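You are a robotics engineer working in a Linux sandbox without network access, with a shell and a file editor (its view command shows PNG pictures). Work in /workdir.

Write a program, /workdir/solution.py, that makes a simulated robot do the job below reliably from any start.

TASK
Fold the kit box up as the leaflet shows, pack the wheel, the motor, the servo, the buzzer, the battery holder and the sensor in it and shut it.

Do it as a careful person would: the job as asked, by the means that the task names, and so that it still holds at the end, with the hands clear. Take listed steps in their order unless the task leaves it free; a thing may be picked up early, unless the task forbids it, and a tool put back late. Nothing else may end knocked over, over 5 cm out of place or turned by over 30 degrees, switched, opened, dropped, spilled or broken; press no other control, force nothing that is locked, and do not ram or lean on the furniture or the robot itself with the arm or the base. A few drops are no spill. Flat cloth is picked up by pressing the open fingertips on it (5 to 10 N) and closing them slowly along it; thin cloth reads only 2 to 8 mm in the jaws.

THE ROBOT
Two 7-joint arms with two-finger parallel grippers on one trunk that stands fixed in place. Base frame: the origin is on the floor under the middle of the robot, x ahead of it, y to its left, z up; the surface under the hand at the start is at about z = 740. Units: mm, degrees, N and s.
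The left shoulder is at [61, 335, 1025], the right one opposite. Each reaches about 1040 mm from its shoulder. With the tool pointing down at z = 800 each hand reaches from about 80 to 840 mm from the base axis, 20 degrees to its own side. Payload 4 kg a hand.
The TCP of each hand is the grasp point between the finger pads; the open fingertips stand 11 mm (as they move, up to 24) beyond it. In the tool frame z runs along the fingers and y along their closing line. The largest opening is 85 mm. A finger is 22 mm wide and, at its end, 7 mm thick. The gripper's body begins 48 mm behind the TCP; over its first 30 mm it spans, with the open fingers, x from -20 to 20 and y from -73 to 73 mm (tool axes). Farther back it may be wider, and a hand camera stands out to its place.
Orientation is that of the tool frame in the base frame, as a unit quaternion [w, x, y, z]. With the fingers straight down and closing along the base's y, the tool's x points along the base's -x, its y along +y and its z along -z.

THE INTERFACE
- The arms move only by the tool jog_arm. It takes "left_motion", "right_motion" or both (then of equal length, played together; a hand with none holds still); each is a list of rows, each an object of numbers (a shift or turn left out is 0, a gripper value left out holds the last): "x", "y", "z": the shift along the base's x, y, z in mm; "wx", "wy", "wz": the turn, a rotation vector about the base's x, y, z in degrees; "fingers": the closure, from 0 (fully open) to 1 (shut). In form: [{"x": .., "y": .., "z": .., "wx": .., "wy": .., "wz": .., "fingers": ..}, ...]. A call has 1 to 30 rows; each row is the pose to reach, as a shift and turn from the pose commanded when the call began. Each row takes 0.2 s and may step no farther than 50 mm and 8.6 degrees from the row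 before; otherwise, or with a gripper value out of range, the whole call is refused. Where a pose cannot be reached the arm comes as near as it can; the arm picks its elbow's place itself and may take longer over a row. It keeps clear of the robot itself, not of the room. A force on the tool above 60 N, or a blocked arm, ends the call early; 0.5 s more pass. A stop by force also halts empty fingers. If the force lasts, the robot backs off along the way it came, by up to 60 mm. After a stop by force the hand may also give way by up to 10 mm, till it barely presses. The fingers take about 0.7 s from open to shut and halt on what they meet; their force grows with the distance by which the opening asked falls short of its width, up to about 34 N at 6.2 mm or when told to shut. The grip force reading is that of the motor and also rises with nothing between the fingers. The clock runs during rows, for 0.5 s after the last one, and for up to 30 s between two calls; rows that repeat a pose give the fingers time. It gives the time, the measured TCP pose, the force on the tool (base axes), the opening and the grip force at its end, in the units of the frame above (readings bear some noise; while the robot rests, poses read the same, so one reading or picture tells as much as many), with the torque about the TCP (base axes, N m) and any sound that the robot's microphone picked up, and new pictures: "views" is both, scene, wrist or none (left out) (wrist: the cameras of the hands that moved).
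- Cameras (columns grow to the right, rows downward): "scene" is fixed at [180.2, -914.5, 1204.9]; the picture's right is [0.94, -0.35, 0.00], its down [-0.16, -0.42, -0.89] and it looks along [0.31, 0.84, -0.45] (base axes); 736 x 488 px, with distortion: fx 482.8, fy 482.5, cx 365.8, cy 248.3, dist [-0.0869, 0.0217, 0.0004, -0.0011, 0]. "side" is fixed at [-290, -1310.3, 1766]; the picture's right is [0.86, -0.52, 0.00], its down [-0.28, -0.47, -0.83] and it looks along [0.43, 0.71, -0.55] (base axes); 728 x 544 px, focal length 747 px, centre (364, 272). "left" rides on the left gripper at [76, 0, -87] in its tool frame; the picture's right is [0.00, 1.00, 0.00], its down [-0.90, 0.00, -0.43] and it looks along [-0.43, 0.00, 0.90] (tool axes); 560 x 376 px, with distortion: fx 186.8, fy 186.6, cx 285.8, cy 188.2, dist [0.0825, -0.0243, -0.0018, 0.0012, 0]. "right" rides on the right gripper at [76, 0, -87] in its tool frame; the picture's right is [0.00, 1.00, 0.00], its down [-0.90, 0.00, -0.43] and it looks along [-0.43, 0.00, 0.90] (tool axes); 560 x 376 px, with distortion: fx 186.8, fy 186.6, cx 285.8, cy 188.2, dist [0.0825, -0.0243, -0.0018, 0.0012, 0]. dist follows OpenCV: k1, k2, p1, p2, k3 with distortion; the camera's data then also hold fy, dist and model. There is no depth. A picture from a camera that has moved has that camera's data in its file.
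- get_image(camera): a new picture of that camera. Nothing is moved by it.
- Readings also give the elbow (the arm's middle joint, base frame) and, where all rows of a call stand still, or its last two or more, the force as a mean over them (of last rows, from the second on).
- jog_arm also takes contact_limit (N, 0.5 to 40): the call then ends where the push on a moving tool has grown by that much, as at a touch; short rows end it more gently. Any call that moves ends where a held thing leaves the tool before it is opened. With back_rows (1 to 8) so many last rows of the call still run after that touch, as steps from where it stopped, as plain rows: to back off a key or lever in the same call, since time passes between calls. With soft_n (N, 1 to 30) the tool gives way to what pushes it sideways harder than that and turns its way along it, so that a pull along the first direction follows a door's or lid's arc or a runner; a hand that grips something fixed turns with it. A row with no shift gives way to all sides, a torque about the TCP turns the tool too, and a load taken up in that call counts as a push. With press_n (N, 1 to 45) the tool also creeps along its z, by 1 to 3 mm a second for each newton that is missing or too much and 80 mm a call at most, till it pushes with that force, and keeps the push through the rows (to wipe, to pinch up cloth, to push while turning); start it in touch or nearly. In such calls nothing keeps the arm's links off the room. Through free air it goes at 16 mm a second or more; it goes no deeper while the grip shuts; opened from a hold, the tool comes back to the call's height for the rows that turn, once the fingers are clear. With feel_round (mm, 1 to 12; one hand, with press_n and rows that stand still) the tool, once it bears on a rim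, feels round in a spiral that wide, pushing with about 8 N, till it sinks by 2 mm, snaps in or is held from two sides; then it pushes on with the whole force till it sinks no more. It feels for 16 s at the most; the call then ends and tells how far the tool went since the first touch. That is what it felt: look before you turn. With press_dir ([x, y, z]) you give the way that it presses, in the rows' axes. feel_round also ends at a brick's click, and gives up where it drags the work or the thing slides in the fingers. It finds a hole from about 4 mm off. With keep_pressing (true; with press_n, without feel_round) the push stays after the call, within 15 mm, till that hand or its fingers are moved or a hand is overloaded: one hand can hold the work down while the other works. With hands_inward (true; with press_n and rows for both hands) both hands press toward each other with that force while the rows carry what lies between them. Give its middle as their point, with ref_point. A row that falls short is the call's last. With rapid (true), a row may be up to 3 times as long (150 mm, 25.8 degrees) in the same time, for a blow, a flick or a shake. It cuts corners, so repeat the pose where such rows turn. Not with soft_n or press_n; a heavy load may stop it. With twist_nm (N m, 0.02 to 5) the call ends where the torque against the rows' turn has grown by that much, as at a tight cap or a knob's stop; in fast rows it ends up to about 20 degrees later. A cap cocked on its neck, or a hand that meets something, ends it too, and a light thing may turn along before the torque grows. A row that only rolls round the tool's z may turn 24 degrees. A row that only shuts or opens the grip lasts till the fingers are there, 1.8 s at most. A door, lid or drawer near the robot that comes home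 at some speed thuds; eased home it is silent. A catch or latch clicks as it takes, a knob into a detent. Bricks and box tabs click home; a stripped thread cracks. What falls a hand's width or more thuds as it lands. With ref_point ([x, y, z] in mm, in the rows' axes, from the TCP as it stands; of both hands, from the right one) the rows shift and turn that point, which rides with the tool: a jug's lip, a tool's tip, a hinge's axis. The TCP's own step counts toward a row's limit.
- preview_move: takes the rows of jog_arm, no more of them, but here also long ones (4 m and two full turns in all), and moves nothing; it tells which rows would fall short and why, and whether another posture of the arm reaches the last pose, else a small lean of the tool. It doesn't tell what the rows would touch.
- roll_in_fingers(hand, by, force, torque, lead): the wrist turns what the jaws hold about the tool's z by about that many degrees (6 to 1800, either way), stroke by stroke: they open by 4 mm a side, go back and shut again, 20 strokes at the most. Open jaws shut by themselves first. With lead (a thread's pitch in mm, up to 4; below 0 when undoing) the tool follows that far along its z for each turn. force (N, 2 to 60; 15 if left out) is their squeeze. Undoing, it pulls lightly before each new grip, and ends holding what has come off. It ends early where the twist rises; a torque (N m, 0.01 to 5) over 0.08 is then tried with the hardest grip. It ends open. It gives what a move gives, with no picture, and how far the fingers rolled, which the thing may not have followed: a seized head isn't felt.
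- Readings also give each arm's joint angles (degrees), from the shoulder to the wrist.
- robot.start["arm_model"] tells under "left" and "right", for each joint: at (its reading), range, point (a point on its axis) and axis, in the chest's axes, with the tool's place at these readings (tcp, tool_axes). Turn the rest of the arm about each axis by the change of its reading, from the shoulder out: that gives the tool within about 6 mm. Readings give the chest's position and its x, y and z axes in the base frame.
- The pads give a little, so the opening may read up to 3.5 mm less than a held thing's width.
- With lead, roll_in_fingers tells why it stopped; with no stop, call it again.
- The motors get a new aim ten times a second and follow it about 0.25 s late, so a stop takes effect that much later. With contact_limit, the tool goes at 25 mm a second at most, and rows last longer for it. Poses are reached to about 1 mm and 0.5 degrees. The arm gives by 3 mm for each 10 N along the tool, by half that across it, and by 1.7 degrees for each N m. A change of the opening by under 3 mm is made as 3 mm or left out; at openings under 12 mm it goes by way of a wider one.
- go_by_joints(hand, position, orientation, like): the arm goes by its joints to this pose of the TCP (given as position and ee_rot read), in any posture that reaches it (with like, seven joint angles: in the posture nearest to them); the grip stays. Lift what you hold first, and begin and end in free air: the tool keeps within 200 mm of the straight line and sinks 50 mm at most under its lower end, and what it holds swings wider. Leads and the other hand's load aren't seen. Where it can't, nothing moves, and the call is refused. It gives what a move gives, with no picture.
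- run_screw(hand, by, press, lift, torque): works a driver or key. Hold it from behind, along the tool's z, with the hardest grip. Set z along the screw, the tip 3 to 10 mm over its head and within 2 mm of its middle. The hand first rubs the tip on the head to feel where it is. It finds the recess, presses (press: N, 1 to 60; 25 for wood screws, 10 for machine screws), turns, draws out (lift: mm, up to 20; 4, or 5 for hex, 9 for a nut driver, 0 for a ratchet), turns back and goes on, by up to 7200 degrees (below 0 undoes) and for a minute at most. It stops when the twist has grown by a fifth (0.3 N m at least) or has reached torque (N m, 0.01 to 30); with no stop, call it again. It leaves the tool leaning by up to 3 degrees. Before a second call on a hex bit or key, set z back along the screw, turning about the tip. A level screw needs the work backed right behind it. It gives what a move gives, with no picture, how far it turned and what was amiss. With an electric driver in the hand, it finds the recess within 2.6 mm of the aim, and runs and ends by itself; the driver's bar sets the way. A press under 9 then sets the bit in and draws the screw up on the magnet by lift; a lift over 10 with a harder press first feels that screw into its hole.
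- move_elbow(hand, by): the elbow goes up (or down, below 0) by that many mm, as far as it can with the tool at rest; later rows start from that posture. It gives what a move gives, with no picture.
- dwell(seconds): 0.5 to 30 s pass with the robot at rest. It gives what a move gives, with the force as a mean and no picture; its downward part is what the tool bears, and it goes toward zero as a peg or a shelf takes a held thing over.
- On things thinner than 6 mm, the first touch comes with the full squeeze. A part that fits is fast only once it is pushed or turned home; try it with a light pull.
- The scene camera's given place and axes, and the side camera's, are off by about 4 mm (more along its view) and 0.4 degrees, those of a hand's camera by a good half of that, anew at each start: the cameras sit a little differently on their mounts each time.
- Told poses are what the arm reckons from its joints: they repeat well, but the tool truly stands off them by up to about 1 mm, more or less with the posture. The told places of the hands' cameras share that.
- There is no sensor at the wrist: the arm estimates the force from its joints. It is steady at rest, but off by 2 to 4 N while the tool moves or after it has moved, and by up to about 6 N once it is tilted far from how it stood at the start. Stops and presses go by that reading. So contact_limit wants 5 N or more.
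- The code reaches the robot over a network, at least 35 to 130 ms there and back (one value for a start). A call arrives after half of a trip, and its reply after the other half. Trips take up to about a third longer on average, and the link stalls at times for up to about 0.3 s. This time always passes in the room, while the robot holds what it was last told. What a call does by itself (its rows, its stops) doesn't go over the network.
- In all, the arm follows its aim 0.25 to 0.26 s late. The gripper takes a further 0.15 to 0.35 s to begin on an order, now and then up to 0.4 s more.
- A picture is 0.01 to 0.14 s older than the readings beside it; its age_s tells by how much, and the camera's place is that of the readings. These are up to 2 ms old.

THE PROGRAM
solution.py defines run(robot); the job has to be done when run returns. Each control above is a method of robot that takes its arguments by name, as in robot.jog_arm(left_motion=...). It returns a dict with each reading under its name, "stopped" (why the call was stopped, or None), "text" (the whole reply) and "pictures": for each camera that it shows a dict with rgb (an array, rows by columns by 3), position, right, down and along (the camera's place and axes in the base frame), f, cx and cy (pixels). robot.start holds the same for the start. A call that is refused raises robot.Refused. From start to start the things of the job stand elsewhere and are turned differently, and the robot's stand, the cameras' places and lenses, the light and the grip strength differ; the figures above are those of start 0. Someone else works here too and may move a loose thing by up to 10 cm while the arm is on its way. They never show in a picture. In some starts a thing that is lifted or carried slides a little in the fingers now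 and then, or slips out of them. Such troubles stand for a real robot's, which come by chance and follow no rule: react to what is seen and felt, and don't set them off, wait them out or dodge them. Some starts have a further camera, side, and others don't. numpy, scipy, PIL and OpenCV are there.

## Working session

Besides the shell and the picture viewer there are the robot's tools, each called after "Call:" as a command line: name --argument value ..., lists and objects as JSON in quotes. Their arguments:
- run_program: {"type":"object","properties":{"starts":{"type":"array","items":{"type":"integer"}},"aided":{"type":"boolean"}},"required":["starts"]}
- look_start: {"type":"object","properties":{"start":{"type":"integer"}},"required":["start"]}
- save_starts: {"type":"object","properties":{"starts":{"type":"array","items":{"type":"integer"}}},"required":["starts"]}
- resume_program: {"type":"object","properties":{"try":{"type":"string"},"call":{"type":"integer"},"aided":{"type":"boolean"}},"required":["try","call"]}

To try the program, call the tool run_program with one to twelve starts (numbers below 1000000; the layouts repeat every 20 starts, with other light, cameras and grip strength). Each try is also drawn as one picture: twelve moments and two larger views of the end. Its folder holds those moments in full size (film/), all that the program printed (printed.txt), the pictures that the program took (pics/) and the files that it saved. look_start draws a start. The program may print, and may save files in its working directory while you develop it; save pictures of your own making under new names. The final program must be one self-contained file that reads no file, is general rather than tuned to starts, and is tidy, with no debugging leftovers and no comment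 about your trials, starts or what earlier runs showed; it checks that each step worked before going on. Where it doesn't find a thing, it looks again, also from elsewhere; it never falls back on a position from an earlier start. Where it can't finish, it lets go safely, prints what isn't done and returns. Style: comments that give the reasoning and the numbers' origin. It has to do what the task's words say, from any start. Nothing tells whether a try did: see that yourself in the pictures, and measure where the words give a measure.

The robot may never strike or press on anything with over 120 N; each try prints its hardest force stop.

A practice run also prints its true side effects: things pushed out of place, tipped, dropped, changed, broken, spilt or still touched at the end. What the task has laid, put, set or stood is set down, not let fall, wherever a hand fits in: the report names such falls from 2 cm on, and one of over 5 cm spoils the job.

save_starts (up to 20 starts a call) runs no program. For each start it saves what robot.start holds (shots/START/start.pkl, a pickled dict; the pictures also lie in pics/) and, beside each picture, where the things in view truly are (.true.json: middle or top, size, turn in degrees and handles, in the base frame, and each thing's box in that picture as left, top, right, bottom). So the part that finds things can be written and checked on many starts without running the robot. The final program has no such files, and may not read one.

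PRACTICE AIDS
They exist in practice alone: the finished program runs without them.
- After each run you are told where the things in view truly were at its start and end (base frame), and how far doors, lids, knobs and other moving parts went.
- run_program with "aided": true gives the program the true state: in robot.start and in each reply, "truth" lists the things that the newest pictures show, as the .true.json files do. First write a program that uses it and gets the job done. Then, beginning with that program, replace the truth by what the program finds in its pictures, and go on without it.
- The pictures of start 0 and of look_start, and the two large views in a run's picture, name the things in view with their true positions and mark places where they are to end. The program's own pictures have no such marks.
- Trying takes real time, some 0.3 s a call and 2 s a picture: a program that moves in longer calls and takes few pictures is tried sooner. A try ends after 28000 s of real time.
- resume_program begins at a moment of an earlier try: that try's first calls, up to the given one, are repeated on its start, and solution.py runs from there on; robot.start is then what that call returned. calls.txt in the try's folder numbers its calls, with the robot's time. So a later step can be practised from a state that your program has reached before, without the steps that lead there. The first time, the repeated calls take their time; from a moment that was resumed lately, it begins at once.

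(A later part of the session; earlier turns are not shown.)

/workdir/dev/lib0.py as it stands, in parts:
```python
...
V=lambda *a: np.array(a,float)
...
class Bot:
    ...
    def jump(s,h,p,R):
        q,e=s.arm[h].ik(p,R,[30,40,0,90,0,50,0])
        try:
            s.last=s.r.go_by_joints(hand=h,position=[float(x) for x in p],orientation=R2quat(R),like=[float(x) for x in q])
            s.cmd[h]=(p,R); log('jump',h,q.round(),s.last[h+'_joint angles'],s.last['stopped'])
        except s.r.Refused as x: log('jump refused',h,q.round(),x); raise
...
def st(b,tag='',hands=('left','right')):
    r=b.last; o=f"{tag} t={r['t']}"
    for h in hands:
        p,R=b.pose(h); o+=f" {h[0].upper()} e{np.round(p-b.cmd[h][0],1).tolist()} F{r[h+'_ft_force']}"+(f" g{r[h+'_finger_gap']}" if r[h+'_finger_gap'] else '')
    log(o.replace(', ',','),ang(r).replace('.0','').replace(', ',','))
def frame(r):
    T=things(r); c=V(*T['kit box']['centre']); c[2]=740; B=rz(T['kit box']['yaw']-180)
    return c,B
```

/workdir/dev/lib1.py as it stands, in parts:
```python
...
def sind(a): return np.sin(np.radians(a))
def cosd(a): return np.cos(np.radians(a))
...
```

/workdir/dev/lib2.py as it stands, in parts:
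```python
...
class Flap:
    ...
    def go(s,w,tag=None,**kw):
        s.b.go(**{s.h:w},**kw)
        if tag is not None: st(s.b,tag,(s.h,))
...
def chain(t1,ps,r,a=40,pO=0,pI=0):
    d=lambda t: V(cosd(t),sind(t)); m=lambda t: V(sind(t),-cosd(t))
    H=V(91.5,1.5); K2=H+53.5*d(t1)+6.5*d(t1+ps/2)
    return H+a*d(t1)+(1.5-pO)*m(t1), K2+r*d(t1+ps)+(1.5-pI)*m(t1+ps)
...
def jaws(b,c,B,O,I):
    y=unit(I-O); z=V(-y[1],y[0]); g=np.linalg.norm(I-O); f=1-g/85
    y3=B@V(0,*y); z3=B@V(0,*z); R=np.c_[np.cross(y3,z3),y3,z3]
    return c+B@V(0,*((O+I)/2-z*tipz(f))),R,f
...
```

```bash
cd /workdir && cat dev/lib1.py dev/lib2.py dev/e8.py dev/e9.py; cat mk lg
```

```text
from scipy.spatial import cKDTree
Z=V(0,0,1)
def unit(v): return v/np.linalg.norm(v)
def sind(a): return np.sin(np.radians(a))
def cosd(a): return np.cos(np.radians(a))
def _box(x0,x1,y0,y1,z0,z1,d=8):
    g=[np.linspace(a,b,max(2,int(np.ceil(abs(b-a)/d))+1)) for a,b in((x0,x1),(y0,y1),(z0,z1))]
    P=np.stack(np.meshgrid(*g,indexing='ij'),-1); m=np.ones(P.shape[:3],bool); m[1:-1,1:-1,1:-1]=False
    return P[m]
def _cyl(r,z0,z1,d=10):
    a=np.linspace(0,2*np.pi,int(2*np.pi*r/d),endpoint=False)
    return np.array([[r*np.cos(t),r*np.sin(t),z] for z in np.arange(z0,z1+1,d) for t in a])
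def hand_pts(f):
    g=42.5*(1-f); tz=11.1+13.1*np.sqrt(f); w=63+12*(1-f)
    P=[_box(-19.5,19.5,-w,w,-78,-62),_cyl(38,-140,-65),_cyl(46,-330,-140),_box(-56,-32,-20,20,-121,-83),_box(37,98,-25,25,-115,-82),_box(37,85,-45,45,-170,-140)]
    for s in(-1,1):
        P.append(_box(-11,11,s*g,s*(g+7),tz-6,tz,5)); P.append(_box(-11,11,s*g,s*(g+13),tz-36,tz-6,5))
        for t in np.linspace(0,1,8):
            z=(tz-42)*(1-t)-62*t; P.append(_box(-13.5-4*t,13.5+4*t,s*g*(1-t),s*((g+28)*(1-t)+w*t),z,z+.1))
    return np.vstack(P)
_HP={}
def HP(f):
    k=round(f*4)/4
    if k not in _HP: P=hand_pts(k); _HP[k]=(P,cKDTree(P))
    return _HP[k]
def hand_gap(a,b):
    P=(HP(a[2])[0]@a[1].T+a[0]-b[0])@b[1]
    return min(99,HP(b[2])[1].query(P,distance_upper_bound=100)[0].min())
class Abort(Exception): pass
_go=Bot.go
def go(s,left=None,right=None,allow=False,**kw):
    if not hasattr(s,'f'): s.f={h:float(np.clip(1-s.last[h+'_finger_gap']/85,0,1)) for h in('left','right')}
    cur={h:(*s.cmd[h],s.f[h]) for h in s.cmd}; W={h:w for h,w in(('left',left),('right',right)) if w}; m=99
    for i in range(len(next(iter(W.values())))):
        nx=dict(cur)
        for h in W: w=W[h][i]; nx[h]=(w[0],w[1],w[2] if len(w)>2 else cur[h][2])
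        k=int(max(np.linalg.norm(nx[h][0]-cur[h][0])/25+np.degrees(Rot.from_matrix(nx[h][1]@cur[h][1].T).magnitude())/10 for h in W))+1
        for j in range(1,k+1):
            I=[(cur[h][0]+(nx[h][0]-cur[h][0])*j/k,Rot.from_rotvec(Rot.from_matrix(nx[h][1]@cur[h][1].T).as_rotvec()*j/k).as_matrix()@cur[h][1],min(nx[h][2],cur[h][2])) for h in cur]
            m=min(m,hand_gap(*I))
        cur=nx
    if m<25: log('  hands gap',round(m))
    if m<8: raise Abort('hands too close')
    s.f={h:cur[h][2] for h in cur}
    r=_go(s,left=left,right=right,**kw)
    if r['stopped'] and not allow and 'contact_limit' not in kw: raise Abort('stopped')
    return r
Bot.go=go
def tipz(f): return 24.2 if f==1 else 11.1
def hold(b,h,P,R,force,f=1,jump=False,want=V(0,0,0),high=80):
    d=tipz(f)
    if jump: b.jump(h,tip(P+Z*150,R,d),R)
    b.go(**{h:[(tip(P+Z*high,R,d),R,f),(tip(P+Z*8,R,d),R,f)]})
    b.go(**{h:[(b.cmd[h][0],R)]*6},press_n=force,keep_pressing=True,press_dir=[0,0,-1])
    bias(b,h,force,want); bias(b,h,force,want)
def bias(b,h,force,want):
    F=V(*b.last[h+'_ft_force'])-want; F[2]=0
    b.go(**{h:[(b.cmd[h][0]+F*.45,b.cmd[h][1])]*3},press_n=force,keep_pressing=True,press_dir=[0,0,-1]); st(b,'hold',(h,))
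def rake(A,Bp,n,cam_out,beta=0):
    x0=n if cam_out else -n
    y=unit(A-Bp); y=y*np.sign(y@np.cross(-Z,x0))
    z=-(cosd(beta)*Z+sind(beta)*n); z=unit(z-y*(y@z)); x=np.cross(y,z)
    R=np.c_[x,y,z]
    return (A+Bp)/2-R@V(-11 if cam_out else 11,0,11.1),R,0
def main(f):
    def run(robot):
        b=Bot(robot)
        try: f(b)
        except Abort as e: log('ABORT',e)
    return run
def tipz(f):
    s0=sind(-5.8); return 24.2-57.15*(np.sqrt(1-s0*s0)-np.sqrt(1-(s0+42.5*(1-f)/57.15)**2))
def rake(A,Bp,n,cam_out,beta=0,f=0):
    x0=n if cam_out else -n
    y=unit(A-Bp); y=y*np.sign(y@np.cross(-Z,x0))
    z=-(cosd(beta)*Z+sind(beta)*n); z=unit(z-y*(y@z)); x=np.cross(y,z)
    R=np.c_[x,y,z]
    return (A+Bp)/2-R@V(-11 if cam_out else 11,0,tipz(f)),R,f
class Flap:
    """o: point on the table under the hinge, n: outward, t: along (A side)"""
    def __init__(s,b,h,o,n,t,cam_out,f=0):
        s.b,s.h,s.o,s.n,s.t,s.co,s.f=b,h,o,n,t,cam_out,f
    def g(s,ua,za,ub=None,zb=None,beta=0):
        if ub is None: ub,zb=ua,za
        w=42.5*(1-s.f)+3.5
        return rake(s.o+s.n*ua+Z*za+s.t*w,s.o+s.n*ub+Z*zb-s.t*w,s.n,s.co,beta,s.f)
    def go(s,w,tag=None,**kw):
        s.b.go(**{s.h:w},**kw)
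        if tag is not None: st(s.b,tag,(s.h,))
    def ratchet(s,E,pre,up=9,high=90):
        g=s.g
        s.go([g(E+5,high,E+10,high),g(E+5,8,E+10,8)])
        s.go([g(E+4,-.5,E+9,-.5),g(E-pre,-.5,E-pre+5,-.5)],'pre',step=5)
        s.go([g(E-pre,up,E-pre+5,-.5)],'liftA',step=3)
        s.go([g(E-pre,up,E-pre,-.5),g(E-pre+5,up,E-pre,-.5),g(E-pre+5,-.5,E-pre,-.5),g(E-pre,-.5)],'both',step=2.5)
    def up(s,L):
        s.ratchet(L,7); w=[]
        for a in [15,25,35,50,70,90]:
            x=L*cosd(a)+1.5*sind(a); z=1.5+L*sind(a)-1.5*cosd(a)
            m=np.interp(a,[10,35,50,90],[7,8,11,14]); p=np.interp(a,[10,25,50,90],[7,6,3,2])
            w.append(s.g(x-p,z-m))
        s.go(w,'up',step=6); s.go([s.g(L+3,22)])
    def crease(s,L,a,shift,dwell=5):
        s.f=1; s.o=s.o+s.t*shift; r=L-10
        arc=lambda a: s.g(r*cosd(a)+1.5*sind(a),1.5+r*sind(a)-1.5*cosd(a))
        s.go([s.g(L+3,22),s.g(L-15,24)]+[arc(x) for x in list(np.arange(90,a,12))+[a]],step=12)
        s.go([s.b.cmd[s.h]]*int(dwell*5),'crease')
        s.go([arc(x) for x in np.arange(a-15,70,-15)]+[s.g(L-10,35),s.g(L,100)],'rel',step=25)
def ear(b,h,s,e,az,peak,dwell=4,high=100):
    c,B=frame(b.last); R=B@cam(az); Rl=cam(az)
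    def P(ph,z=28,gap=0):
        d=V(-s*sind(ph),e*cosd(ph),0); m=V(s*cosd(ph),e*sind(ph),0)
        q=V(s*100,e*88.5,z)+42*d+m*(1.5+gap+11*abs(m@Rl[:,0])+13*abs(m@Rl[:,1]))
        return tip(c+B@q,R),R,1
    b.go(**{h:[P(0,high,12),P(0,28,12)]})
    b.go(**{h:[P(a) for a in list(np.arange(0,peak,15))+[peak]]},step=15)
    b.go(**{h:[b.cmd[h]]*int(dwell*5)}); st(b,'ear',(h,))
    b.go(**{h:[P(a) for a in np.arange(peak-20,60,-20)]+[P(65),P(65,high)]},step=25); st(b,' rel',())
def chain(t1,ps,r,a=40,pO=0,pI=0):
    d=lambda t: V(cosd(t),sind(t)); m=lambda t: V(sind(t),-cosd(t))
    H=V(91.5,1.5); K2=H+53.5*d(t1)+6.5*d(t1+ps/2)
    return H+a*d(t1)+(1.5-pO)*m(t1), K2+r*d(t1+ps)+(1.5-pI)*m(t1+ps)
def front_up(b,h='left'):
    c,B=frame(b.last); F=Flap(b,h,c,B[:,1],B[:,0],False)
    F.ratchet(203,5,12)
    for t in (6,12,20,30,42):
        ps=np.interp(t,[0,12,42],[0,17,43]); e=chain(t,ps,51)[1]
        F.go([F.g(e[0]-3,e[1]-11,beta=t/2)],('f',t),step=8)
    F.go([F.g(110,62,beta=25),F.g(97,42,beta=25),F.g(92,40,beta=25)],'fw',step=8)
    F.go([b.cmd[h]]*20,'fw')
    F.go([F.g(150,40,beta=25),F.g(190,70,beta=25)],'rel',step=20)
def jaws(b,c,B,O,I):
    y=unit(I-O); z=V(-y[1],y[0]); g=np.linalg.norm(I-O); f=1-g/85
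    y3=B@V(0,*y); z3=B@V(0,*z); R=np.c_[np.cross(y3,z3),y3,z3]
    return c+B@V(0,*((O+I)/2-z*tipz(f))),R,f
def front_roll(b,h='left'):
    c,B=frame(b.last); R_=(h,)
    J=lambda O,I: jaws(b,c,B,V(*O),V(*I))
    dv=50*V(-cosd(45),sind(45))
    b.go(left=[(b.cmd[h][0]+Z*60,b.cmd[h][1])]); b.jump(h,*J(V(215,120),V(215,120)+dv)[:2])
    b.go(left=[J(V(215,100),V(215,100)+dv),J(V(212,38),V(212,38)+dv)]); log(b.last['left_elbow'])
    for y in (170,140,115,91): b.go(left=[J(V(y,41),V(y,41)+dv)],step=10); st(b,('in',y),R_)
    for ps in (70,85,100,115):
        b.go(left=[J(*chain(90,ps,41,40 if ps<110 else 36,2,2))],astep=4); st(b,('ps',ps),R_)
    for g,z in((40,32),(30,27),(20,24),(12,22)):
        b.go(left=[J((92,z),(92-g,z))]*2,step=4); st(b,('g',g),R_)
    p,R,f=J((93,22),(83,22))
    b.go(left=[(p,R,1)]*10); st(b,'pinch',R_)
    b.go(left=[(p,R,.6)]*5); st(b,'open',R_)
    b.go(left=[(p+Z*100,R,.6)]); st(b,'up',R_)
def lift(b,h,d=110): b.go(**{h:[(b.cmd[h][0]+Z*d,b.cmd[h][1])]})
def unhold(b,h,d=60):
    p,R=b.cmd[h]; e=b.pose(h)[0]-p; e[2]=0
    b.go(**{h:[(p+Z*15+e*.5,R),(p+Z*30+e,R),(p+Z*d+e,R)]}); b.cmd[h]=b.pose(h)
def ear(b,h,s,e,peak,dwell=4,high=100):
    c,B=frame(b.last); R=B@cam(90)
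    def P(ph,z=24,off=0,gap=55):
        d=V(-sind(ph),cosd(ph)); m=V(cosd(ph),sind(ph))
        q=V(np.interp(ph,[100,140],[100,96]),88.5)+42*d+m*(1.5+off+6.5*abs(m[0])+11*abs(m[1]))
        xi=q[0]+6.5
        if gap is None: gap=97.5-xi
        f=1-gap/85
        return tip(c+B@V(s*(xi+gap/2),e*q[1],z),R,tipz(f)),R,f
    b.go(**{h:[P(0,high,12),P(0,24,12)]})
    b.go(**{h:[P(a) for a in np.arange(0,126,15)]+[P(130,gap=45)]},step=15)
    b.go(**{h:[P(a,gap=None) for a in(135,140,145,150,peak)]},step=6)
    b.go(**{h:[b.cmd[h]]*int(dwell*5)}); st(b,'ear',(h,))
    b.go(**{h:[P(145,gap=40),P(135,gap=50),P(120),P(100),P(80),P(80,high)]},step=12); st(b,' rel',())
def side(b,s):
    c,B=frame(b.last); F=Flap(b,'right',c+B@V(s*96,-20,0),B@V(s,0,0),B[:,1],s<0)
    F.up(52.5); F.crease(52.5,148,-15)
@main
def run(b):
    c,B=frame(b.last); W=lambda x,y,z: c+B@V(x,y,z)
    b.jump('right',tip(W(-160,-20,200),B@DOWN),B@DOWN)
    hold(b,'left',W(0,50,3),B@rx(-30)@cam(0),35,jump=True,want=B@V(4,0,0))
    side(b,-1)
    b.go(right=[(tip(W(x,-140,120),B@DOWN),B@DOWN) for x in(-150,160)])
    bias(b,'left',35,B@V(-4,0,0));bias(b,'left',35,B@V(-4,0,0))
    side(b,1)
    ear(b,'right',1,-1,155); ear(b,'right',-1,-1,155)
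    R=B@rx(30)@cam(180)
    b.go(right=[(tip(W(-60,-200,130),B@cam(90)),B@cam(90))]); b.jump('right',tip(W(0,-170,150),R),R)
    unhold(b,'left',100)
    b.go(left=[(tip(W(0,150,110),B@cam(0)),B@cam(0))])
    hold(b,'right',W(0,-45,3),R,30)
    ear(b,'left',1,1,155); ear(b,'left',-1,1,155)
    b.jump('left',tip(W(0,210,130),B@cam(-90)),B@cam(-90))
    front_up(b); front_roll(b)
@main
def run(b):
    front_roll(b)
#!/bin/bash
cd /workdir; cat "$@" > solution.py; python3 -m py_compile solution.py
#!/bin/bash
cd /workdir; date; d=$(ls -d runs/*|tail -1); echo $d; cat $d/log.txt | cut -c1-${1:-300}
```

```bash
cd /workdir && ./lg 260; cat runs/019_start4/log.txt | cut -c1-220 | tail -40; ls runs/020_start4 runs/002_start12/pics v; cat dev/vis.py
```

```text
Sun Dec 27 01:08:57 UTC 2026
runs/020_start4
jump left [  5.  40.  -0.  99. -58.  56.  38.] [4.9, 39.9, 0.6, 99.1, -58.5, 56.9, 38.6] None
[377.9, 315.9, 1300.0]
('in',170) t=198.2 L e[-0.0,-0.2,-0.6] F[-0.3,1.6,-0.8] g50.4 RS=81 LF=91 LB=90 RB=89 FW=65 WT=3 IW=1 box[519,-140,741] 178
('in',140) t=199.3 L e[-0.5,0.2,-0.6] F[0.4,1.0,-1.3] g50.4 LF=91 RF=92 LB=90 RB=89 FW=82 WT=4 IW=2 box[519,-140,741] 178
('in',115) t=200.5 L e[0.2,0.7,0.7] F[0.3,4.5,2.0] g51.1 LF=111 RF=115 LB=90 RB=89 FW=94 WT=12 IW=7 box[519,-140,741] 178
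('in',91) t=202.2 L e[0.4,0.2,1.8] F[-0.5,3.3,3.4] g54.4 LF=129 RF=143 LB=90 RB=89 FW=98 WT=15 IW=10 box[519,-140,741] 178
('ps',70) t=203.6 L e[0.3,0.7,1.0] F[0.1,2.0,1.2] g58.3 LF=132 RF=145 LB=90 RB=89 FW=100 WT=16 IW=11 box[519,-140,741] 178
('ps',85) t=205.5 L e[1.4,-0.1,2.5] F[0.8,1.7,3.9] g56.3 LF=138 RF=147 LB=90 RB=89 FW=102 WT=17 IW=11 box[519,-140,741] 178
('ps',100) t=206.9 L e[1.0,-0.5,3.4] F[1.0,1.1,5.5] g53.6 LF=141 RF=147 LB=90 RB=89 FW=104 WT=20 IW=12 box[519,-140,741] 178
('ps',115) t=208.1 L e[0.9,-3.5,5.6] F[1.0,-1.0,7.6] g51.1 LF=139 RF=143 LB=90 RB=89 FW=104 WT=31 IW=13 box[519,-140,741] 178
('g',40) t=209.2 L e[0.8,-4.6,5.8] F[1.8,-2.1,8.6] g52.0 LF=128 RF=128 LB=90 RB=89 FW=100 WT=45 IW=13 box[519,-140,741] 178
('g',30) t=210.4 L e[1.0,-4.4,5.9] F[1.5,-2.2,7.6] g53.3 LF=122 RF=122 LB=90 RB=89 FW=93 WT=56 IW=13 box[519,-140,741] 178
('g',20) t=211.6 L e[0.8,-4.2,5.4] F[0.9,-2.8,7.1] g58.0 LF=120 RF=119 LB=90 RB=89 FW=89 WT=62 IW=13 box[519,-140,741] 178
('g',12) t=212.8 L e[0.9,-4.8,5.6] F[0.1,-2.8,7.3] g61.9 LF=118 RF=117 LB=90 RB=89 FW=88 WT=64 IW=13 box[519,-140,741] 178
pinch t=215.4 L e[0.6,-4.3,6.0] F[0.6,-2.6,7.1] g61.6 LF=115 RF=114 LB=90 RB=89 FW=85 WT=66 IW=13 box[519,-140,741] 178
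open t=222.6 L e[0.9,-7.7,10.9] F[-1.3,-0.7,6.0] g50.4 LF=112 RF=111 LB=90 RB=89 FW=84 WT=68 IW=10 box[519,-140,741] 178
  STOP stopped in row 3 (left hand): the held thing left the tool; the commanded pose is now the 
up t=224.7 L e[-0.4,0.5,0.0] F[-1.0,0.3,-1.3] g34.4 LS=73 RS=73 LB=90 RB=89 FW=59 WT=38 IW=1 box[519,-140,741] 178
ear t=83.8 R e[0.6,-0.0,0.4] F[-0.9,1.0,-0.8] g24.5 LS=89 LF=-1 LB=154 box[519,-141,741] 178
 rel t=87.2 LS=80 RS=82 LF=-1 LB=90 box[519,-141,741] 178
ear t=99.1 R e[-0.2,-0.0,-0.4] F[-1.3,0.3,-1.0] g24.5 RS=90 LF=-1 RB=154 box[519,-141,741] 178
 rel t=102.5 LS=80 RS=81 LF=-1 RB=89 box[519,-141,741] 178
jump right [ -18.   33.   -0.   97.  -32.   63. -146.] [-16.2, 32.5, 2.9, 97.3, -33.8, 64.2, -144.3] None
hold t=124.9 R e[3.7,1.3,-8.0] F[-0.4,-0.2,28.2] LS=80 RS=81 LB=90 RB=89 box[519,-140,741] 178
hold t=126.0 R e[3.9,1.4,-8.1] F[-0.8,-0.4,30.3] LS=80 RS=81 LB=90 RB=89 box[519,-140,741] 178
ear t=139.6 L e[0.2,0.4,0.3] F[0.8,0.4,-0.8] g22.9 LS=89 RS=81 LF=156 LB=90 RB=89 box[519,-140,741] 178
 rel t=143.1 LS=80 RS=81 LF=91 LB=90 RB=89 box[519,-140,741] 178
  STOP stopped in row 5 (left hand): the held thing left the tool; the commanded pose is now the 
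ear t=156.3 L e[-1.0,0.0,0.0] F[-2.6,2.4,-1.2] g22.0 LS=80 RS=92 RF=157 LB=90 RB=89 box[519,-140,741] 178
 rel t=160.4 LS=80 RS=81 RF=92 LB=90 RB=89 box[519,-140,741] 178
jump left [29. 38. -0. 82.  0. 61. 63.] [28.1, 37.9, -1.4, 81.3, 1.0, 60.9, 62.1] None
pre t=172.8 L e[0.8,7.0,0.7] F[-1.2,8.5,3.5] g85.7 LS=80 RS=81 LB=90 RB=89 box[519,-140,741] 178
liftA t=174.0 L e[1.1,6.2,0.3] F[-0.6,8.1,2.3] g85.1 LS=80 RS=81 LB=90 RB=89 FW=4 WT=2 IW=2 box[519,-140,741] 178
both t=176.3 L e[0.6,6.5,0.4] F[-1.2,9.0,4.4] g85.7 LS=80 RS=81 LB=90 RB=89 FW=4 WT=3 IW=2 box[519,-140,741] 178
('f',6) t=177.3 L e[0.6,4.9,-1.9] F[-0.6,6.0,0.2] g85.1 LS=80 RS=81 LB=90 RB=89 FW=5 WT=4 IW=4 box[519,-140,741] 178
('f',12) t=178.5 L e[0.6,4.6,-1.9] F[-1.0,5.5,0.5] g85.1 LS=80 RS=81 LB=90 RB=89 FW=10 WT=9 IW=8 box[519,-140,741] 178
('f',20) t=179.7 L e[0.6,3.4,-1.1] F[0.3,6.7,1.5] g85.1 LS=80 RS=81 LB=90 RB=89 FW=18 WT=13 IW=12 box[519,-140,741] 178
('f',30) t=181.0 L e[0.7,1.7,-0.3] F[-0.9,4.0,0.0] g85.1 LS=80 RS=81 LB=90 RB=89 FW=32 WT=15 IW=12 box[519,-140,741] 178
('f',42) t=182.4 L e[-0.3,0.0,0.2] F[0.6,3.2,-2.0] g85.1 LF=91 RF=92 LB=90 RB=89 FW=55 WT=9 IW=7 box[519,-140,741] 178
fw t=184.8 L e[0.1,0.8,-0.1] F[0.6,5.2,1.5] g85.7 LF=91 RF=92 LB=90 RB=89 FW=90 WT=2 IW=1 box[519,-140,741] 178
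fw t=189.3 L e[-0.1,0.8,-0.4] F[0.4,5.2,1.6] g85.7 LF=91 RF=92 LB=90 RB=89 FW=90 WT=2 IW=1 box[519,-140,741] 178
rel t=191.1 L e[-0.3,-0.0,-0.1] F[-0.1,-0.8,-0.8] g85.1 LS=80 RS=81 LB=90 RB=89 FW=49 WT=2 IW=1 box[519,-140,741] 178
jump left [  3.  44.  -0. 101. -68.  62.  49.] [2.3, 44.2, -0.8, 100.6, -68.3, 61.0, 49.0] None
[395.0, 323.9, 1280.0]
('in',140) t=198.5 L e[0.2,-0.5,-0.9] F[-0.4,0.3,-0.6] g50.4 LF=91 RF=92 LB=90 RB=89 FW=49 WT=2 IW=1 box[519,-140,741] 178
('in',115) t=199.7 L e[-0.3,0.1,-0.1] F[-0.3,0.4,-2.4] g50.4 LF=91 RF=92 LB=90 RB=89 FW=59 WT=2 IW=1 box[519,-140,741] 178
('in',91) t=200.9 L e[0.3,2.0,1.2] F[-0.8,5.5,2.1] g51.7 LF=91 RF=92 LB=90 RB=89 FW=86 WT=-3 IW=-4 box[519,-140,741] 178
('ps',60) t=202.0 L e[0.3,1.2,-1.4] F[0.6,1.9,-2.2] g55.6 LF=91 RF=92 LB=90 RB=89 FW=88 IW=-1 box[519,-140,741] 178
('ps',80) t=203.4 L e[-0.4,0.6,-0.4] F[0.4,2.5,-2.0] g51.1 LF=91 RF=92 LB=90 RB=89 FW=90 IW=-1 box[519,-140,741] 178
('ps',100) t=205.0 L e[0.2,0.8,-0.2] F[-0.1,1.9,0.1] g46.8 LF=91 RF=92 LB=90 RB=89 FW=90 WT=1 IW=-1 box[519,-140,741] 178
('ps',115) t=206.2 L e[0.1,-0.2,3.3] F[-1.9,4.1,4.9] g43.2 LF=94 RF=95 LB=90 RB=89 FW=91 WT=4 IW=2 box[519,-140,741] 178
('g',40) t=207.3 L e[0.7,-1.2,8.4] F[-2.9,2.6,11.6] g41.2 LF=96 RF=97 LB=90 RB=89 FW=91 WT=6 IW=4 box[519,-140,741] 178
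('g',30) t=208.5 L e[0.6,-1.9,12.8] F[-3.7,3.8,18.8] g31.7 LF=99 RF=100 LB=90 RB=89 FW=92 WT=3 IW=2 box[519,-140,741] 178
('g',20) t=209.7 L e[1.1,-2.2,15.7] F[-5.2,5.0,23.9] g21.2 LF=104 RF=106 LB=90 RB=89 FW=93 IW=-1 box[519,-140,741] 178
('g',12) t=211.4 L e[1.3,-2.7,17.5] F[-6.0,4.4,24.9] g16.7 LF=102 RF=103 LB=90 RB=89 FW=92 WT=-1 IW=-3 box[519,-140,741] 178
pinch t=214.0 L e[1.6,-0.0,17.4] F[-7.2,8.6,25.1] g3.6 LF=113 RF=117 LB=90 RB=89 FW=94 WT=-3 IW=-5 box[519,-140,741] 178
open t=217.4 L e[1.9,1.8,17.7] F[0.5,0.4,0.9] g34.0 LF=91 RF=92 LB=90 RB=89 FW=82 WT=4 IW=2 box[520,-140,741] 178
up t=218.6 L e[-0.1,0.6,-0.5] F[-0.3,-0.1,-1.1] g34.0 LS=79 RS=80 LB=90 RB=89 FW=53 WT=2 IW=1 box[520,-140,741] 178
runs/002_start12/pics:
000_left.json
000_left.png
000_right.json
000_right.png
000_scene.json
000_scene.png
000_side.json
000_side.png
002_right.json
002_right.png
004_right.json
004_right.png
006_right.json
006_right.png
009_right.json
009_right.png
011_right.json
011_right.png
013_right.json
013_right.png
015_right.json
015_right.png
018_right.json
018_right.png
020_right.json
020_right.png
022_right.json
022_right.png
025_right.json
025_right.png
027_right.json
027_right.png
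029_right.json
029_right.png
031_right.json
031_right.png
034_scene.json
034_scene.png

runs/020_start4:
calls.pkl
calls.txt
film
film.png
log.txt
printed.txt
solution.py

v:
a.png
b.png
c.png
m0.png
m1.png
import numpy as np, cv2, json
from PIL import Image
def load(path):
    d=json.load(open(path.replace('.png','.json')))
    for k in('position','right','down','along'): d[k]=np.array(d[k],float)
    d['rgb']=np.array(Image.open(path).convert('RGB')); return d
def project(pic,P):
    P=np.asarray(P,float)-pic['position']
    z=P@pic['along']; x=P@pic['right']/z; y=P@pic['down']/z
    k1,k2,p1,p2,k3=pic.get('dist',[0]*5)
    r2=x*x+y*y; s=1+k1*r2+k2*r2**2+k3*r2**3
    xd=x*s+2*p1*x*y+p2*(r2+2*x*x); yd=y*s+p1*(r2+2*y*y)+2*p2*x*y
    u=pic['f']*xd+pic['cx']; v=pic.get('fy',pic['f'])*yd+pic['cy']
    bad=(z<=0)|(r2>3.3)
    return np.where(bad,-1e4,u),np.where(bad,-1e4,v)
def ortho(pic,o,ex,ey,w,h,res):
    """image: col along ex, row along ey, centred on o"""
    a,b=np.meshgrid((np.arange(int(w*res))-w*res/2+.5)/res,(np.arange(int(h*res))-h*res/2+.5)/res)
    P=np.asarray(o,float)+a[...,None]*np.asarray(ex,float)+b[...,None]*np.asarray(ey,float)
    u,v=project(pic,P)
    return cv2.remap(pic['rgb'],u.astype('f4'),v.astype('f4'),cv2.INTER_CUBIC)
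```

View /workdir/start0/pics/000_scene.png

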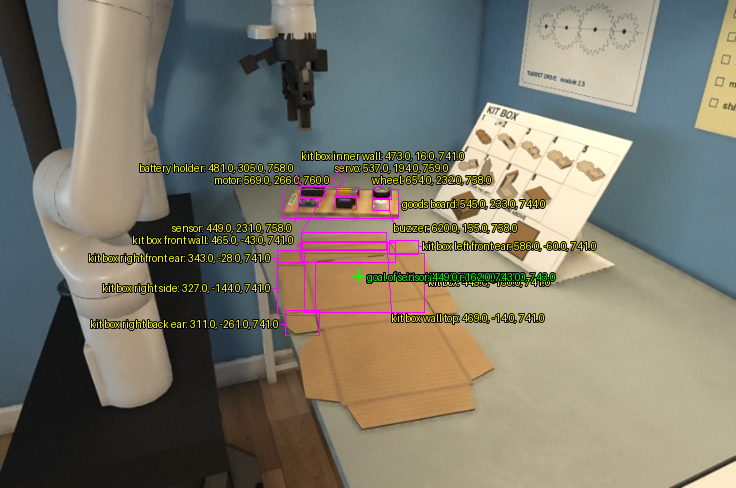

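View /workdir/runs/020_start4/film.png

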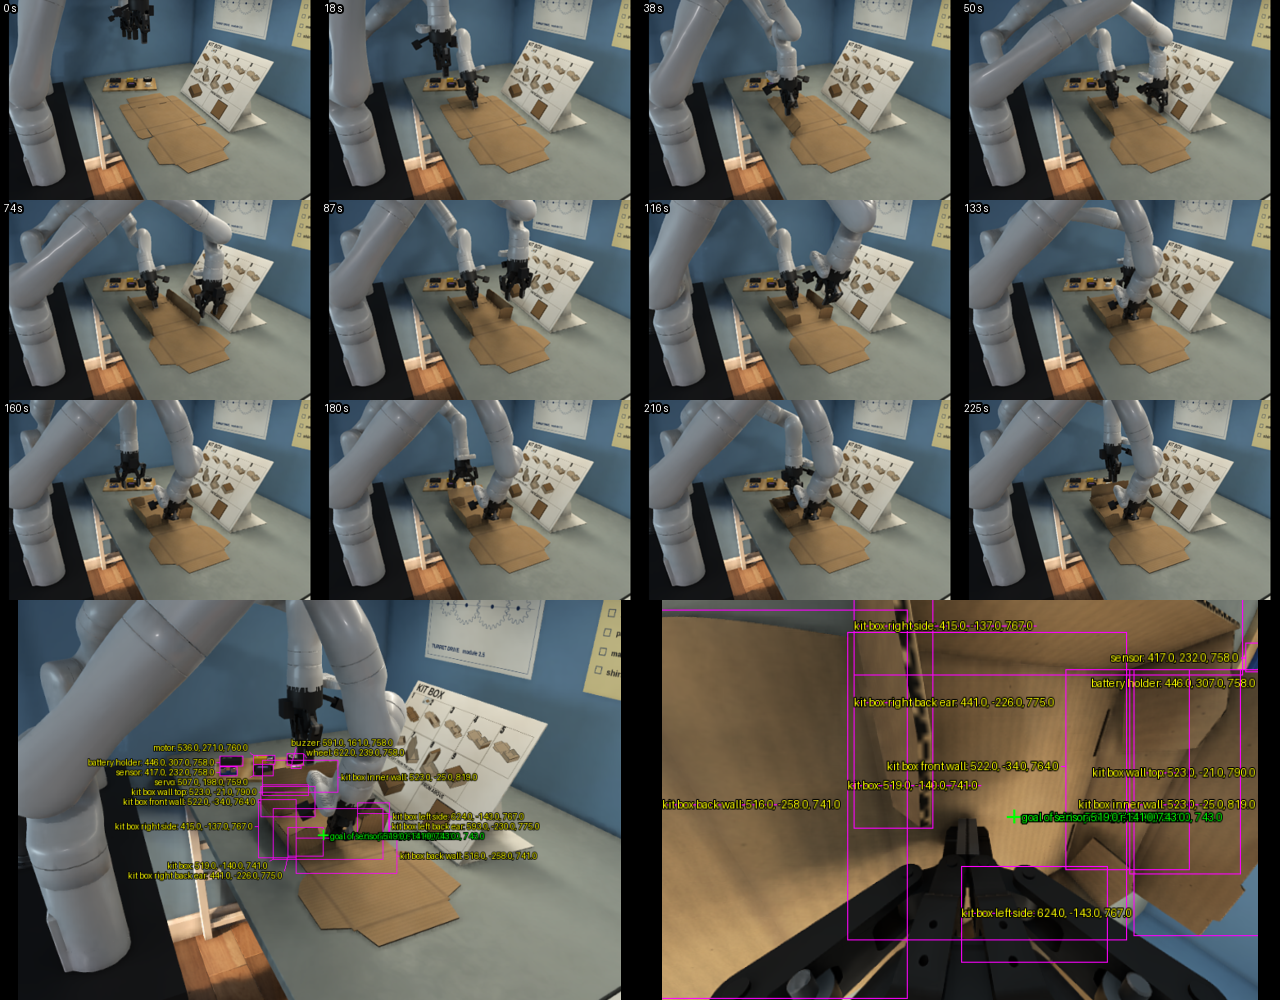

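```bash
cd /workdir && python3 -c "
from PIL import Image
import glob
fs=sorted(glob.glob('runs/002_start12/pics/*right.png'))
W=Image.new('RGB',(280*5,188*3))
for i,f in enumerate(fs[:15]): W.paste(Image.open(f).resize((280,188)),((i%5)*280,(i//5)*188))
W.save('v/a.png'); print(fs)
"; cat shots/4/pics/*scene.true.json | head -c 5000
```

```text
['runs/002_start12/pics/000_right.png', 'runs/002_start12/pics/002_right.png', 'runs/002_start12/pics/004_right.png', 'runs/002_start12/pics/006_right.png', 'runs/002_start12/pics/009_right.png', 'runs/002_start12/pics/011_right.png', 'runs/002_start12/pics/013_right.png', 'runs/002_start12/pics/015_right.png', 'runs/002_start12/pics/018_right.png', 'runs/002_start12/pics/020_right.png', 'runs/002_start12/pics/022_right.png', 'runs/002_start12/pics/025_right.png', 'runs/002_start12/pics/027_right.png', 'runs/002_start12/pics/029_right.png', 'runs/002_start12/pics/031_right.png']
{"time_s": 0.0, "things": [{"name": "kit box", "centre": [517.0, -138.0, 741.0], "size": [193.0, 183.0, 3.0], "yaw": 178.0, "tilt": 0, "foot_top_z": [740.0, 743.0], "box": [301, 247, 442, 314]}, {"name": "wheel", "centre": [622.0, 239.0, 758.0], "size": [50.0, 50.0, 18.0], "yaw": -112.0, "tilt": 0, "foot_top_z": [749.0, 767.0], "box": [328, 187, 349, 201]}, {"name": "kit box inside", "top": [517.0, -140.0, 743.0], "size": [166.0, 146.0], "yaw": 178.0}, {"name": "motor", "centre": [536.0, 271.0, 760.0], "size": [61.0, 22.0, 23.0], "yaw": -20.0, "tilt": 0, "foot_top_z": [749.0, 772.0], "box": [287, 189, 313, 200]}, {"name": "servo", "centre": [507.0, 198.0, 759.0], "size": [54.0, 42.0, 20.0], "yaw": -25.0, "tilt": 0, "foot_top_z": [749.0, 769.0], "box": [287, 200, 311, 214]}, {"name": "buzzer", "centre": [591.0, 161.0, 758.0], "size": [44.0, 30.0, 18.0], "yaw":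 -27.0, "tilt": 0, "foot_top_z": [749.0, 767.0], "box": [330, 201, 349, 213]}, {"name": "battery holder", "centre": [446.0, 307.0, 758.0], "size": [62.0, 34.0, 18.0], "yaw": -24.0, "tilt": 0, "foot_top_z": [749.0, 767.0], "box": [246, 190, 274, 202]}, {"name": "sensor", "centre": [417.0, 232.0, 758.0], "size": [48.0, 22.0, 18.0], "yaw": -19.0, "tilt": 0, "foot_top_z": [749.0, 767.0], "box": [246, 203, 267, 214]}, {"name": "goods board", "centre": [513.0, 237.0, 744.0], "size": [170.0, 290.0, 9.0], "yaw": -112.0, "tilt": 0, "foot_top_z": [740.0, 749.0], "box": [229, 191, 361, 224]}, {"name": "kit box right side", "centre": [394.0, -134.0, 741.0], "moves": "turns", "axis": [0.03, 1.0, 0.0], "pivot": [421.0, -135.0, 741.0], "now": 0.0, "shut_open": [90.0, 0.0], "box": [274, 266, 336, 322]}, {"name": "kit box right front ear", "centre": [398.0, -17.0, 741.0], "handles": [[403.0, 6.0, 741.0]], "moves": "turns", "axis": [1.0, -0.03, 0.0], "pivot": [396.0, -46.0, 741.0], "now": -0.0, "shut_open": [90.0, 0.0], "box": [269, 253, 300, 271]}, {"name": "kit box front wall", "centre": [521.0, -20.0, 741.0], "moves": "turns", "axis": [1.0, -0.03, 0.0], "pivot": [520.0, -46.0, 741.0], "now": -0.0, "shut_open": [90.0, 0.0], "box": [292, 236, 394, 266]}, {"name": "kit box wall top", "centre": [522.0, 10.0, 741.0], "moves": "turns", "axis": [1.0, -0.03, 0.0], "pivot": [522.0, 7.0, 741.0], "now": -0.0, "shut_open": [90.0, 0.0], "box": [293, 235, 381, 253]}, {"name": "kit box inner wall", "centre": [523.0, 40.0, 741.0], "handles": [[523.0, 58.0, 741.0]], "moves": "turns", "axis": [1.0, -0.03, 0.0], "pivot": [522.0, 13.0, 741.0], "now": -0.0, "shut_open": [90.0, 0.0], "box": [287, 227, 379, 252]}, {"name": "kit box right back ear", "centre": [391.0, -252.0, 741.0], "handles": [[394.0, -274.0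, 741.0]], "moves": "turns", "axis": [-1.0, 0.03, 0.0], "pivot": [391.0, -222.0, 741.0], "now": 0.0, "shut_open": [90.0, 0.0], "box": [306, 313, 349, 341]}, {"name": "kit box back wall", "centre": [514.0, -256.0, 741.0], "moves": "turns", "axis": [-1.0, 0.03, 0.0], "pivot": [515.0, -229.0, 741.0], "now": -0.0, "shut_open": [90.0, 0.0], "box": [337, 289, 459, 333]}]}
```

View /workdir/v/a.png

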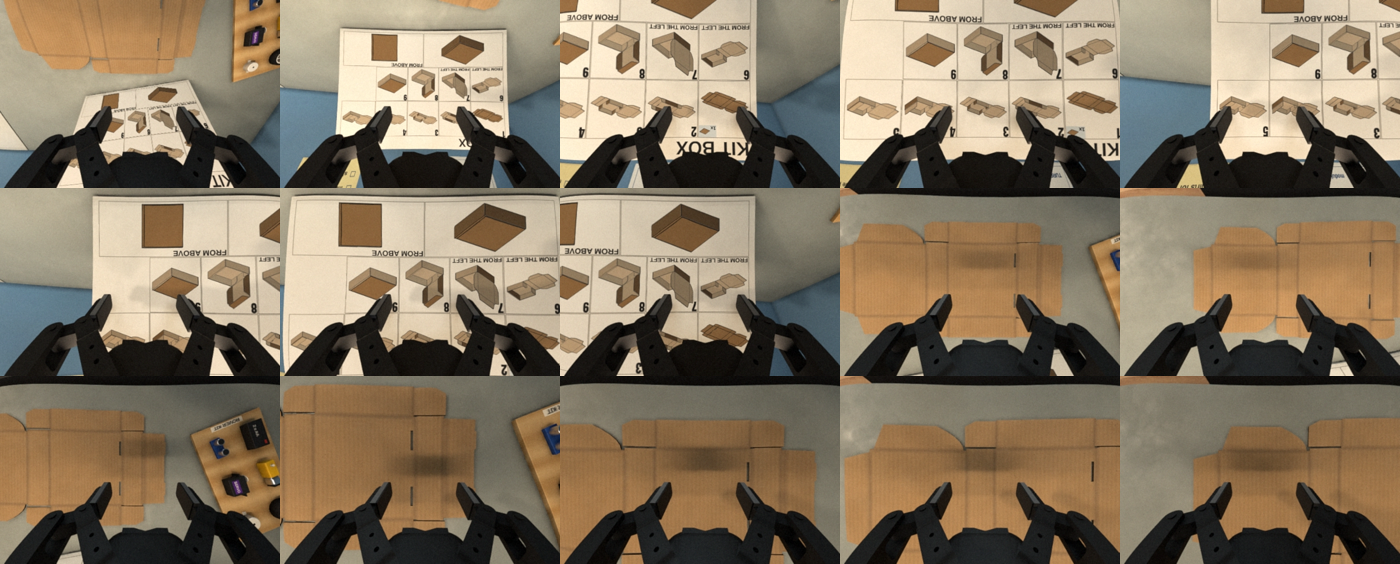

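```bash
cd /workdir && cat > dev/e10.py <<'EOF'
def inner_pt(th,ps,r,tau,push=0):
    d=lambda t: V(cosd(t),sind(t)); m=lambda t: V(sind(t),-cosd(t))
    K2=V(91.5,1.5)+53.5*d(th)+6.5*d(th+ps/2); a=th+ps
    y=V(-cosd(tau),sind(tau)); z=V(-y[1],y[0])
    off=max(-(q@m(a)) for q in(0*y,7*y,13*y-6*z))
    return K2+r*d(a)+(1.5+off-push)*m(a)
def front_roll(b,h='left'):
    c,B=frame(b.last); R_=(h,)
    J=lambda O,I: jaws(b,c,B,V(*O),V(*I))
    dv=50*V(-cosd(45),sind(45)); JI=lambda I: J(V(*I)-dv,I)
    b.go(left=[(b.cmd[h][0]+Z*60,b.cmd[h][1])]); b.jump(h,*JI((190,150))[:2])
    b.go(left=[JI((190,130)),JI((190,70))])
    for th,ps in((52,2),(62,12),(70,19),(76,28),(80,46),(82,68),(84,85)):
        I=inner_pt(th,ps,37,45,1)
        b.go(left=[JI(I)],step=8); st(b,('in',th,ps,I.round().tolist()),R_)
    for ps in (90,100,115,130,145):
        b.go(left=[J(*chain(90,ps,38,36 if ps<110 else 30,2,2))],astep=4); st(b,('ps',ps),R_)
    for g,z in((30,25),(20,24),(12,22)):
        b.go(left=[J((92,z),(92-g,z))]*2,step=4); st(b,('g',g),R_)
    p,R,f=J((93,22),(83,22))
    b.go(left=[(p,R,1)]*10); st(b,'pinch',R_)
    b.go(left=[(p,R,.6)]*5); st(b,'open',R_)
    b.go(left=[(p+Z*100,R,.6)]); st(b,'up',R_)
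@main
def run(b):
    front_roll(b)
EOF
./mk dev/lib0.py dev/lib1.py dev/lib2.py dev/e10.py
```

```text
(no output)
```

Call:
resume_program --try "runs/019_start4" --call 71 --aided true

```text
start 4: the program ran to its end; ended at 223 s after 22 calls; force stops 0; side effects: kit box is still touched; picture: runs/021_start4/film.png
truly, at the start (base frame, mm): kit box middle [517.0, -138.0, 741.0], turned 178.0 degrees; wheel middle [622.0, 239.0, 758.0], turned -112.0 degrees; kit box inside top [517.0, -140.0, 743.0], turned 178.0 degrees; motor middle [536.0, 271.0, 760.0], turned -20.0 degrees; servo middle [507.0, 198.0, 759.0], turned -25.0 degrees; buzzer middle [591.0, 161.0, 758.0], turned -27.0 degrees; battery holder middle [446.0, 307.0, 758.0], turned -24.0 degrees; sensor middle [417.0, 232.0, 758.0], turned -19.0 degrees; goods board middle [513.0, 237.0, 744.0], turned -112.0 degrees; kit box right side middle [394.0, -134.0, 741.0], turned to 0.0 degrees (shut 90.0, open 0.0); kit box right front ear middle [398.0, -17.0, 741.0], turned to -0.0 degrees (shut 90.0, open 0.0); kit box front wall middle [521.0, -20.0, 741.0], turned to -0.0 degrees (shut 90.0, open 0.0); kit box wall top middle [522.0, 10.0, 741.0], turned to -0.0 degrees (shut 90.0, open 0.0); kit box inner wall middle [523.0, 40.0, 741.0], turned to -0.0 degrees (shut 90.0, open 0.0); kit box right back ear middle [391.0, -252.0, 741.0], turned to 0.0 degrees (shut 90.0, open 0.0); kit box back wall middle [514.0, -256.0, 741.0], turned to -0.0 degrees (shut 90.0, open 0.0)
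truly, at the end (base frame, mm): kit box middle [519.0, -140.0, 741.0], turned 178.0 degrees; wheel middle [622.0, 239.0, 758.0], turned -112.0 degrees; kit box inside top [519.0, -141.0, 743.0], turned 178.0 degrees; motor middle [536.0, 271.0, 760.0], turned -20.0 degrees; servo middle [507.0, 198.0, 759.0], turned -25.0 degrees; buzzer middle [591.0, 161.0, 758.0], turned -27.0 degrees; battery holder middle [446.0, 307.0, 758.0], turned -24.0 degrees; sensor middle [417.0, 232.0, 758.0], turned -19.0 degrees; kit box back wall middle [516.0, -258.0, 741.0], turned to 0.2 degrees (shut 90.0, open 0.0); kit box inner wall middle [523.0, -26.0, 814.0], turned to 35.3 degrees (shut 90.0, open 0.0); kit box right back ear middle [446.0, -226.0, 771.0], turned to 89.1 degrees (shut 90.0, open 0.0); kit box left back ear middle [589.0, -230.0, 772.0], turned to 89.6 degrees (shut 90.0, open 0.0); kit box wall top middle [523.0, -16.0, 787.0], turned to 26.0 degrees (shut 90.0, open 0.0); kit box right side middle [419.0, -137.0, 768.0], turned to 82.6 degrees (shut 90.0, open 0.0); kit box left side middle [620.0, -143.0, 768.0], turned to 80.9 degrees (shut 90.0, open 0.0); kit box front wall middle [522.0, -32.0, 763.0], turned to 52.8 degrees (shut 90.0, open 0.0)
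truly, parts that move: kit box right side turns from 90 (shut) to 0 (open) degrees: 0 at the start, 0 to 82.6 on the way, 82.6 at the end; kit box right front ear turns from 90 (shut) to 0 (open) degrees: -0 at the start, -0 to 112.4 on the way, 87.2 at the end; kit box front wall turns from 90 (shut) to 0 (open) degrees: -0 at the start, -0 to 93.4 on the way, 52.8 at the end; kit box wall top turns from 90 (shut) to 0 (open) degrees: -0 at the start, -0 to 52.1 on the way, 26 at the end; kit box inner wall turns from 90 (shut) to 0 (open) degrees: -0 at the start, -0 to 70 on the way, 35.3 at the end; kit box right back ear turns from 90 (shut) to 0 (open) degrees: 0 at the start, 0 to 89.2 on the way, 89.1 at the end; kit box back wall turns from 90 (shut) to 0 (open) degrees: -0 at the start, -0 to 0.2 on the way, 0.2 at the end; kit box left back ear turns from 90 (shut) to 0 (open) degrees: 89.6 at the start, 89.6 to 89.6 on the way, 89.6 at the end
```

```bash
cd /workdir && ./lg 200
```

```text
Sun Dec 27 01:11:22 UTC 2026
runs/021_start4
jump left [  3.  40.  -0.  99. -58.  57.  39.] [2.6, 40.4, -1.2, 99.3, -57.1, 56.0, 38.5] None
('in',52,2,[160.0,71.0]) t=197.9 L e[0.2,0.3,-0.9] F[-0.1,1.3,0.1] g50.4 LS=80 RS=81 LB=90 RB=89 FW=51 WT=2 IW=1 box[519,-140,741] 178
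('in',62,12,[138.0,88.0]) t=199.3 L e[0.3,-0.5,-0.3] F[0.2,0.3,-1.6] g50.0 LS=80 RS=81 LB=90 RB=89 FW=66 WT=3 IW=1 box[519,-140,741] 178
('in',70,19,[117.0,95.0]) t=200.5 L e[-0.0,-0.7,-0.5] F[1.0,1.6,-0.9] g50.0 LF=91 RF=92 LB=90 RB=89 FW=76 WT=4 IW=2 box[519,-140,741] 178
('in',76,28,[99.0,97.0]) t=201.6 L e[-0.3,-0.0,-0.3] F[-0.4,1.5,0.2] g50.0 LF=91 RF=92 LB=90 RB=89 FW=85 WT=4 IW=2 box[519,-140,741] 178
('in',80,46,[79.0,91.0]) t=202.8 L e[0.5,0.9,0.5] F[1.7,1.9,1.9] g50.4 LF=102 RF=104 LB=90 RB=89 FW=92 WT=10 IW=8 box[519,-140,741] 178
('in',82,68,[64.0,79.0]) t=204.0 L e[0.1,0.2,2.7] F[1.7,1.3,3.7] g51.1 LF=109 RF=112 LB=90 RB=89 FW=93 WT=28 IW=13 box[519,-140,741] 178
('in',84,85,[57.0,67.0]) t=204.9 L e[0.3,-1.4,2.6] F[0.9,-0.1,4.5] g51.1 LF=109 RF=112 LB=90 RB=89 FW=93 WT=50 IW=13 box[519,-140,741] 178
('ps',90) t=207.3 L e[0.3,-1.0,5.4] F[-0.9,2.5,8.8] g49.1 LF=108 RF=109 LB=90 RB=89 FW=93 WT=52 IW=25 box[519,-140,741] 178
('ps',100) t=208.2 L e[-0.0,-1.0,8.2] F[-0.5,3.3,13.5] g46.8 LF=108 RF=109 LB=90 RB=89 FW=93 WT=48 IW=36 box[519,-140,741] 178
('ps',115) t=209.7 L e[0.1,-1.8,14.1] F[-3.5,5.3,22.9] g44.8 LF=107 RF=108 LB=90 RB=89 FW=92 WT=39 IW=53 box[519,-140,741] 178
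('ps',130) t=211.2 L e[-0.0,-5.9,14.6] F[-4.0,-1.1,21.1] g50.4 LF=104 RF=105 LB=90 RB=89 FW=92 WT=28 IW=70 box[519,-140,741] 178
  hands gap 22
('ps',145) t=212.6 L e[0.3,-1.4,6.0] F[-0.1,-0.5,9.0] g54.7 LF=100 RF=101 LB=90 RB=89 FW=89 WT=34 IW=67 box[519,-140,741] 178
('g',30) t=213.7 L e[0.0,-1.7,3.5] F[2.3,-0.4,5.7] g54.7 LF=96 RF=92 LB=90 RB=89 FW=86 WT=39 IW=65 box[519,-140,741] 178
('g',20) t=214.9 L e[0.1,-2.7,3.1] F[1.3,-1.6,5.6] g54.7 LF=90 RF=88 LB=90 RB=89 FW=81 WT=41 IW=65 box[519,-140,741] 178
('g',12) t=216.1 L e[0.1,-1.7,2.8] F[0.2,-1.4,4.7] g54.7 LF=87 RF=87 LB=90 RB=89 FW=77 WT=42 IW=64 box[519,-140,741] 178
pinch t=218.7 L e[-0.2,-2.5,2.9] F[0.5,-2.3,5.4] g54.7 LF=87 RF=87 LB=90 RB=89 FW=75 WT=42 IW=63 box[519,-140,741] 178
  STOP stopped in row 1 (left hand): the held thing left the tool; the commanded pose is now the 
open t=222.2 L e[-0.2,-1.9,0.5] F[-0.7,-1.0,5.2] g54.7 LF=87 RF=87 LB=90 RB=89 FW=75 WT=43 IW=62 box[519,-140,741] 178
up t=223.3 L e[-0.1,0.4,-1.6] F[0.2,0.7,-1.1] g36.0 LS=81 RS=83 LB=90 RB=89 FW=53 WT=26 IW=35 box[519,-140,741] 178
```

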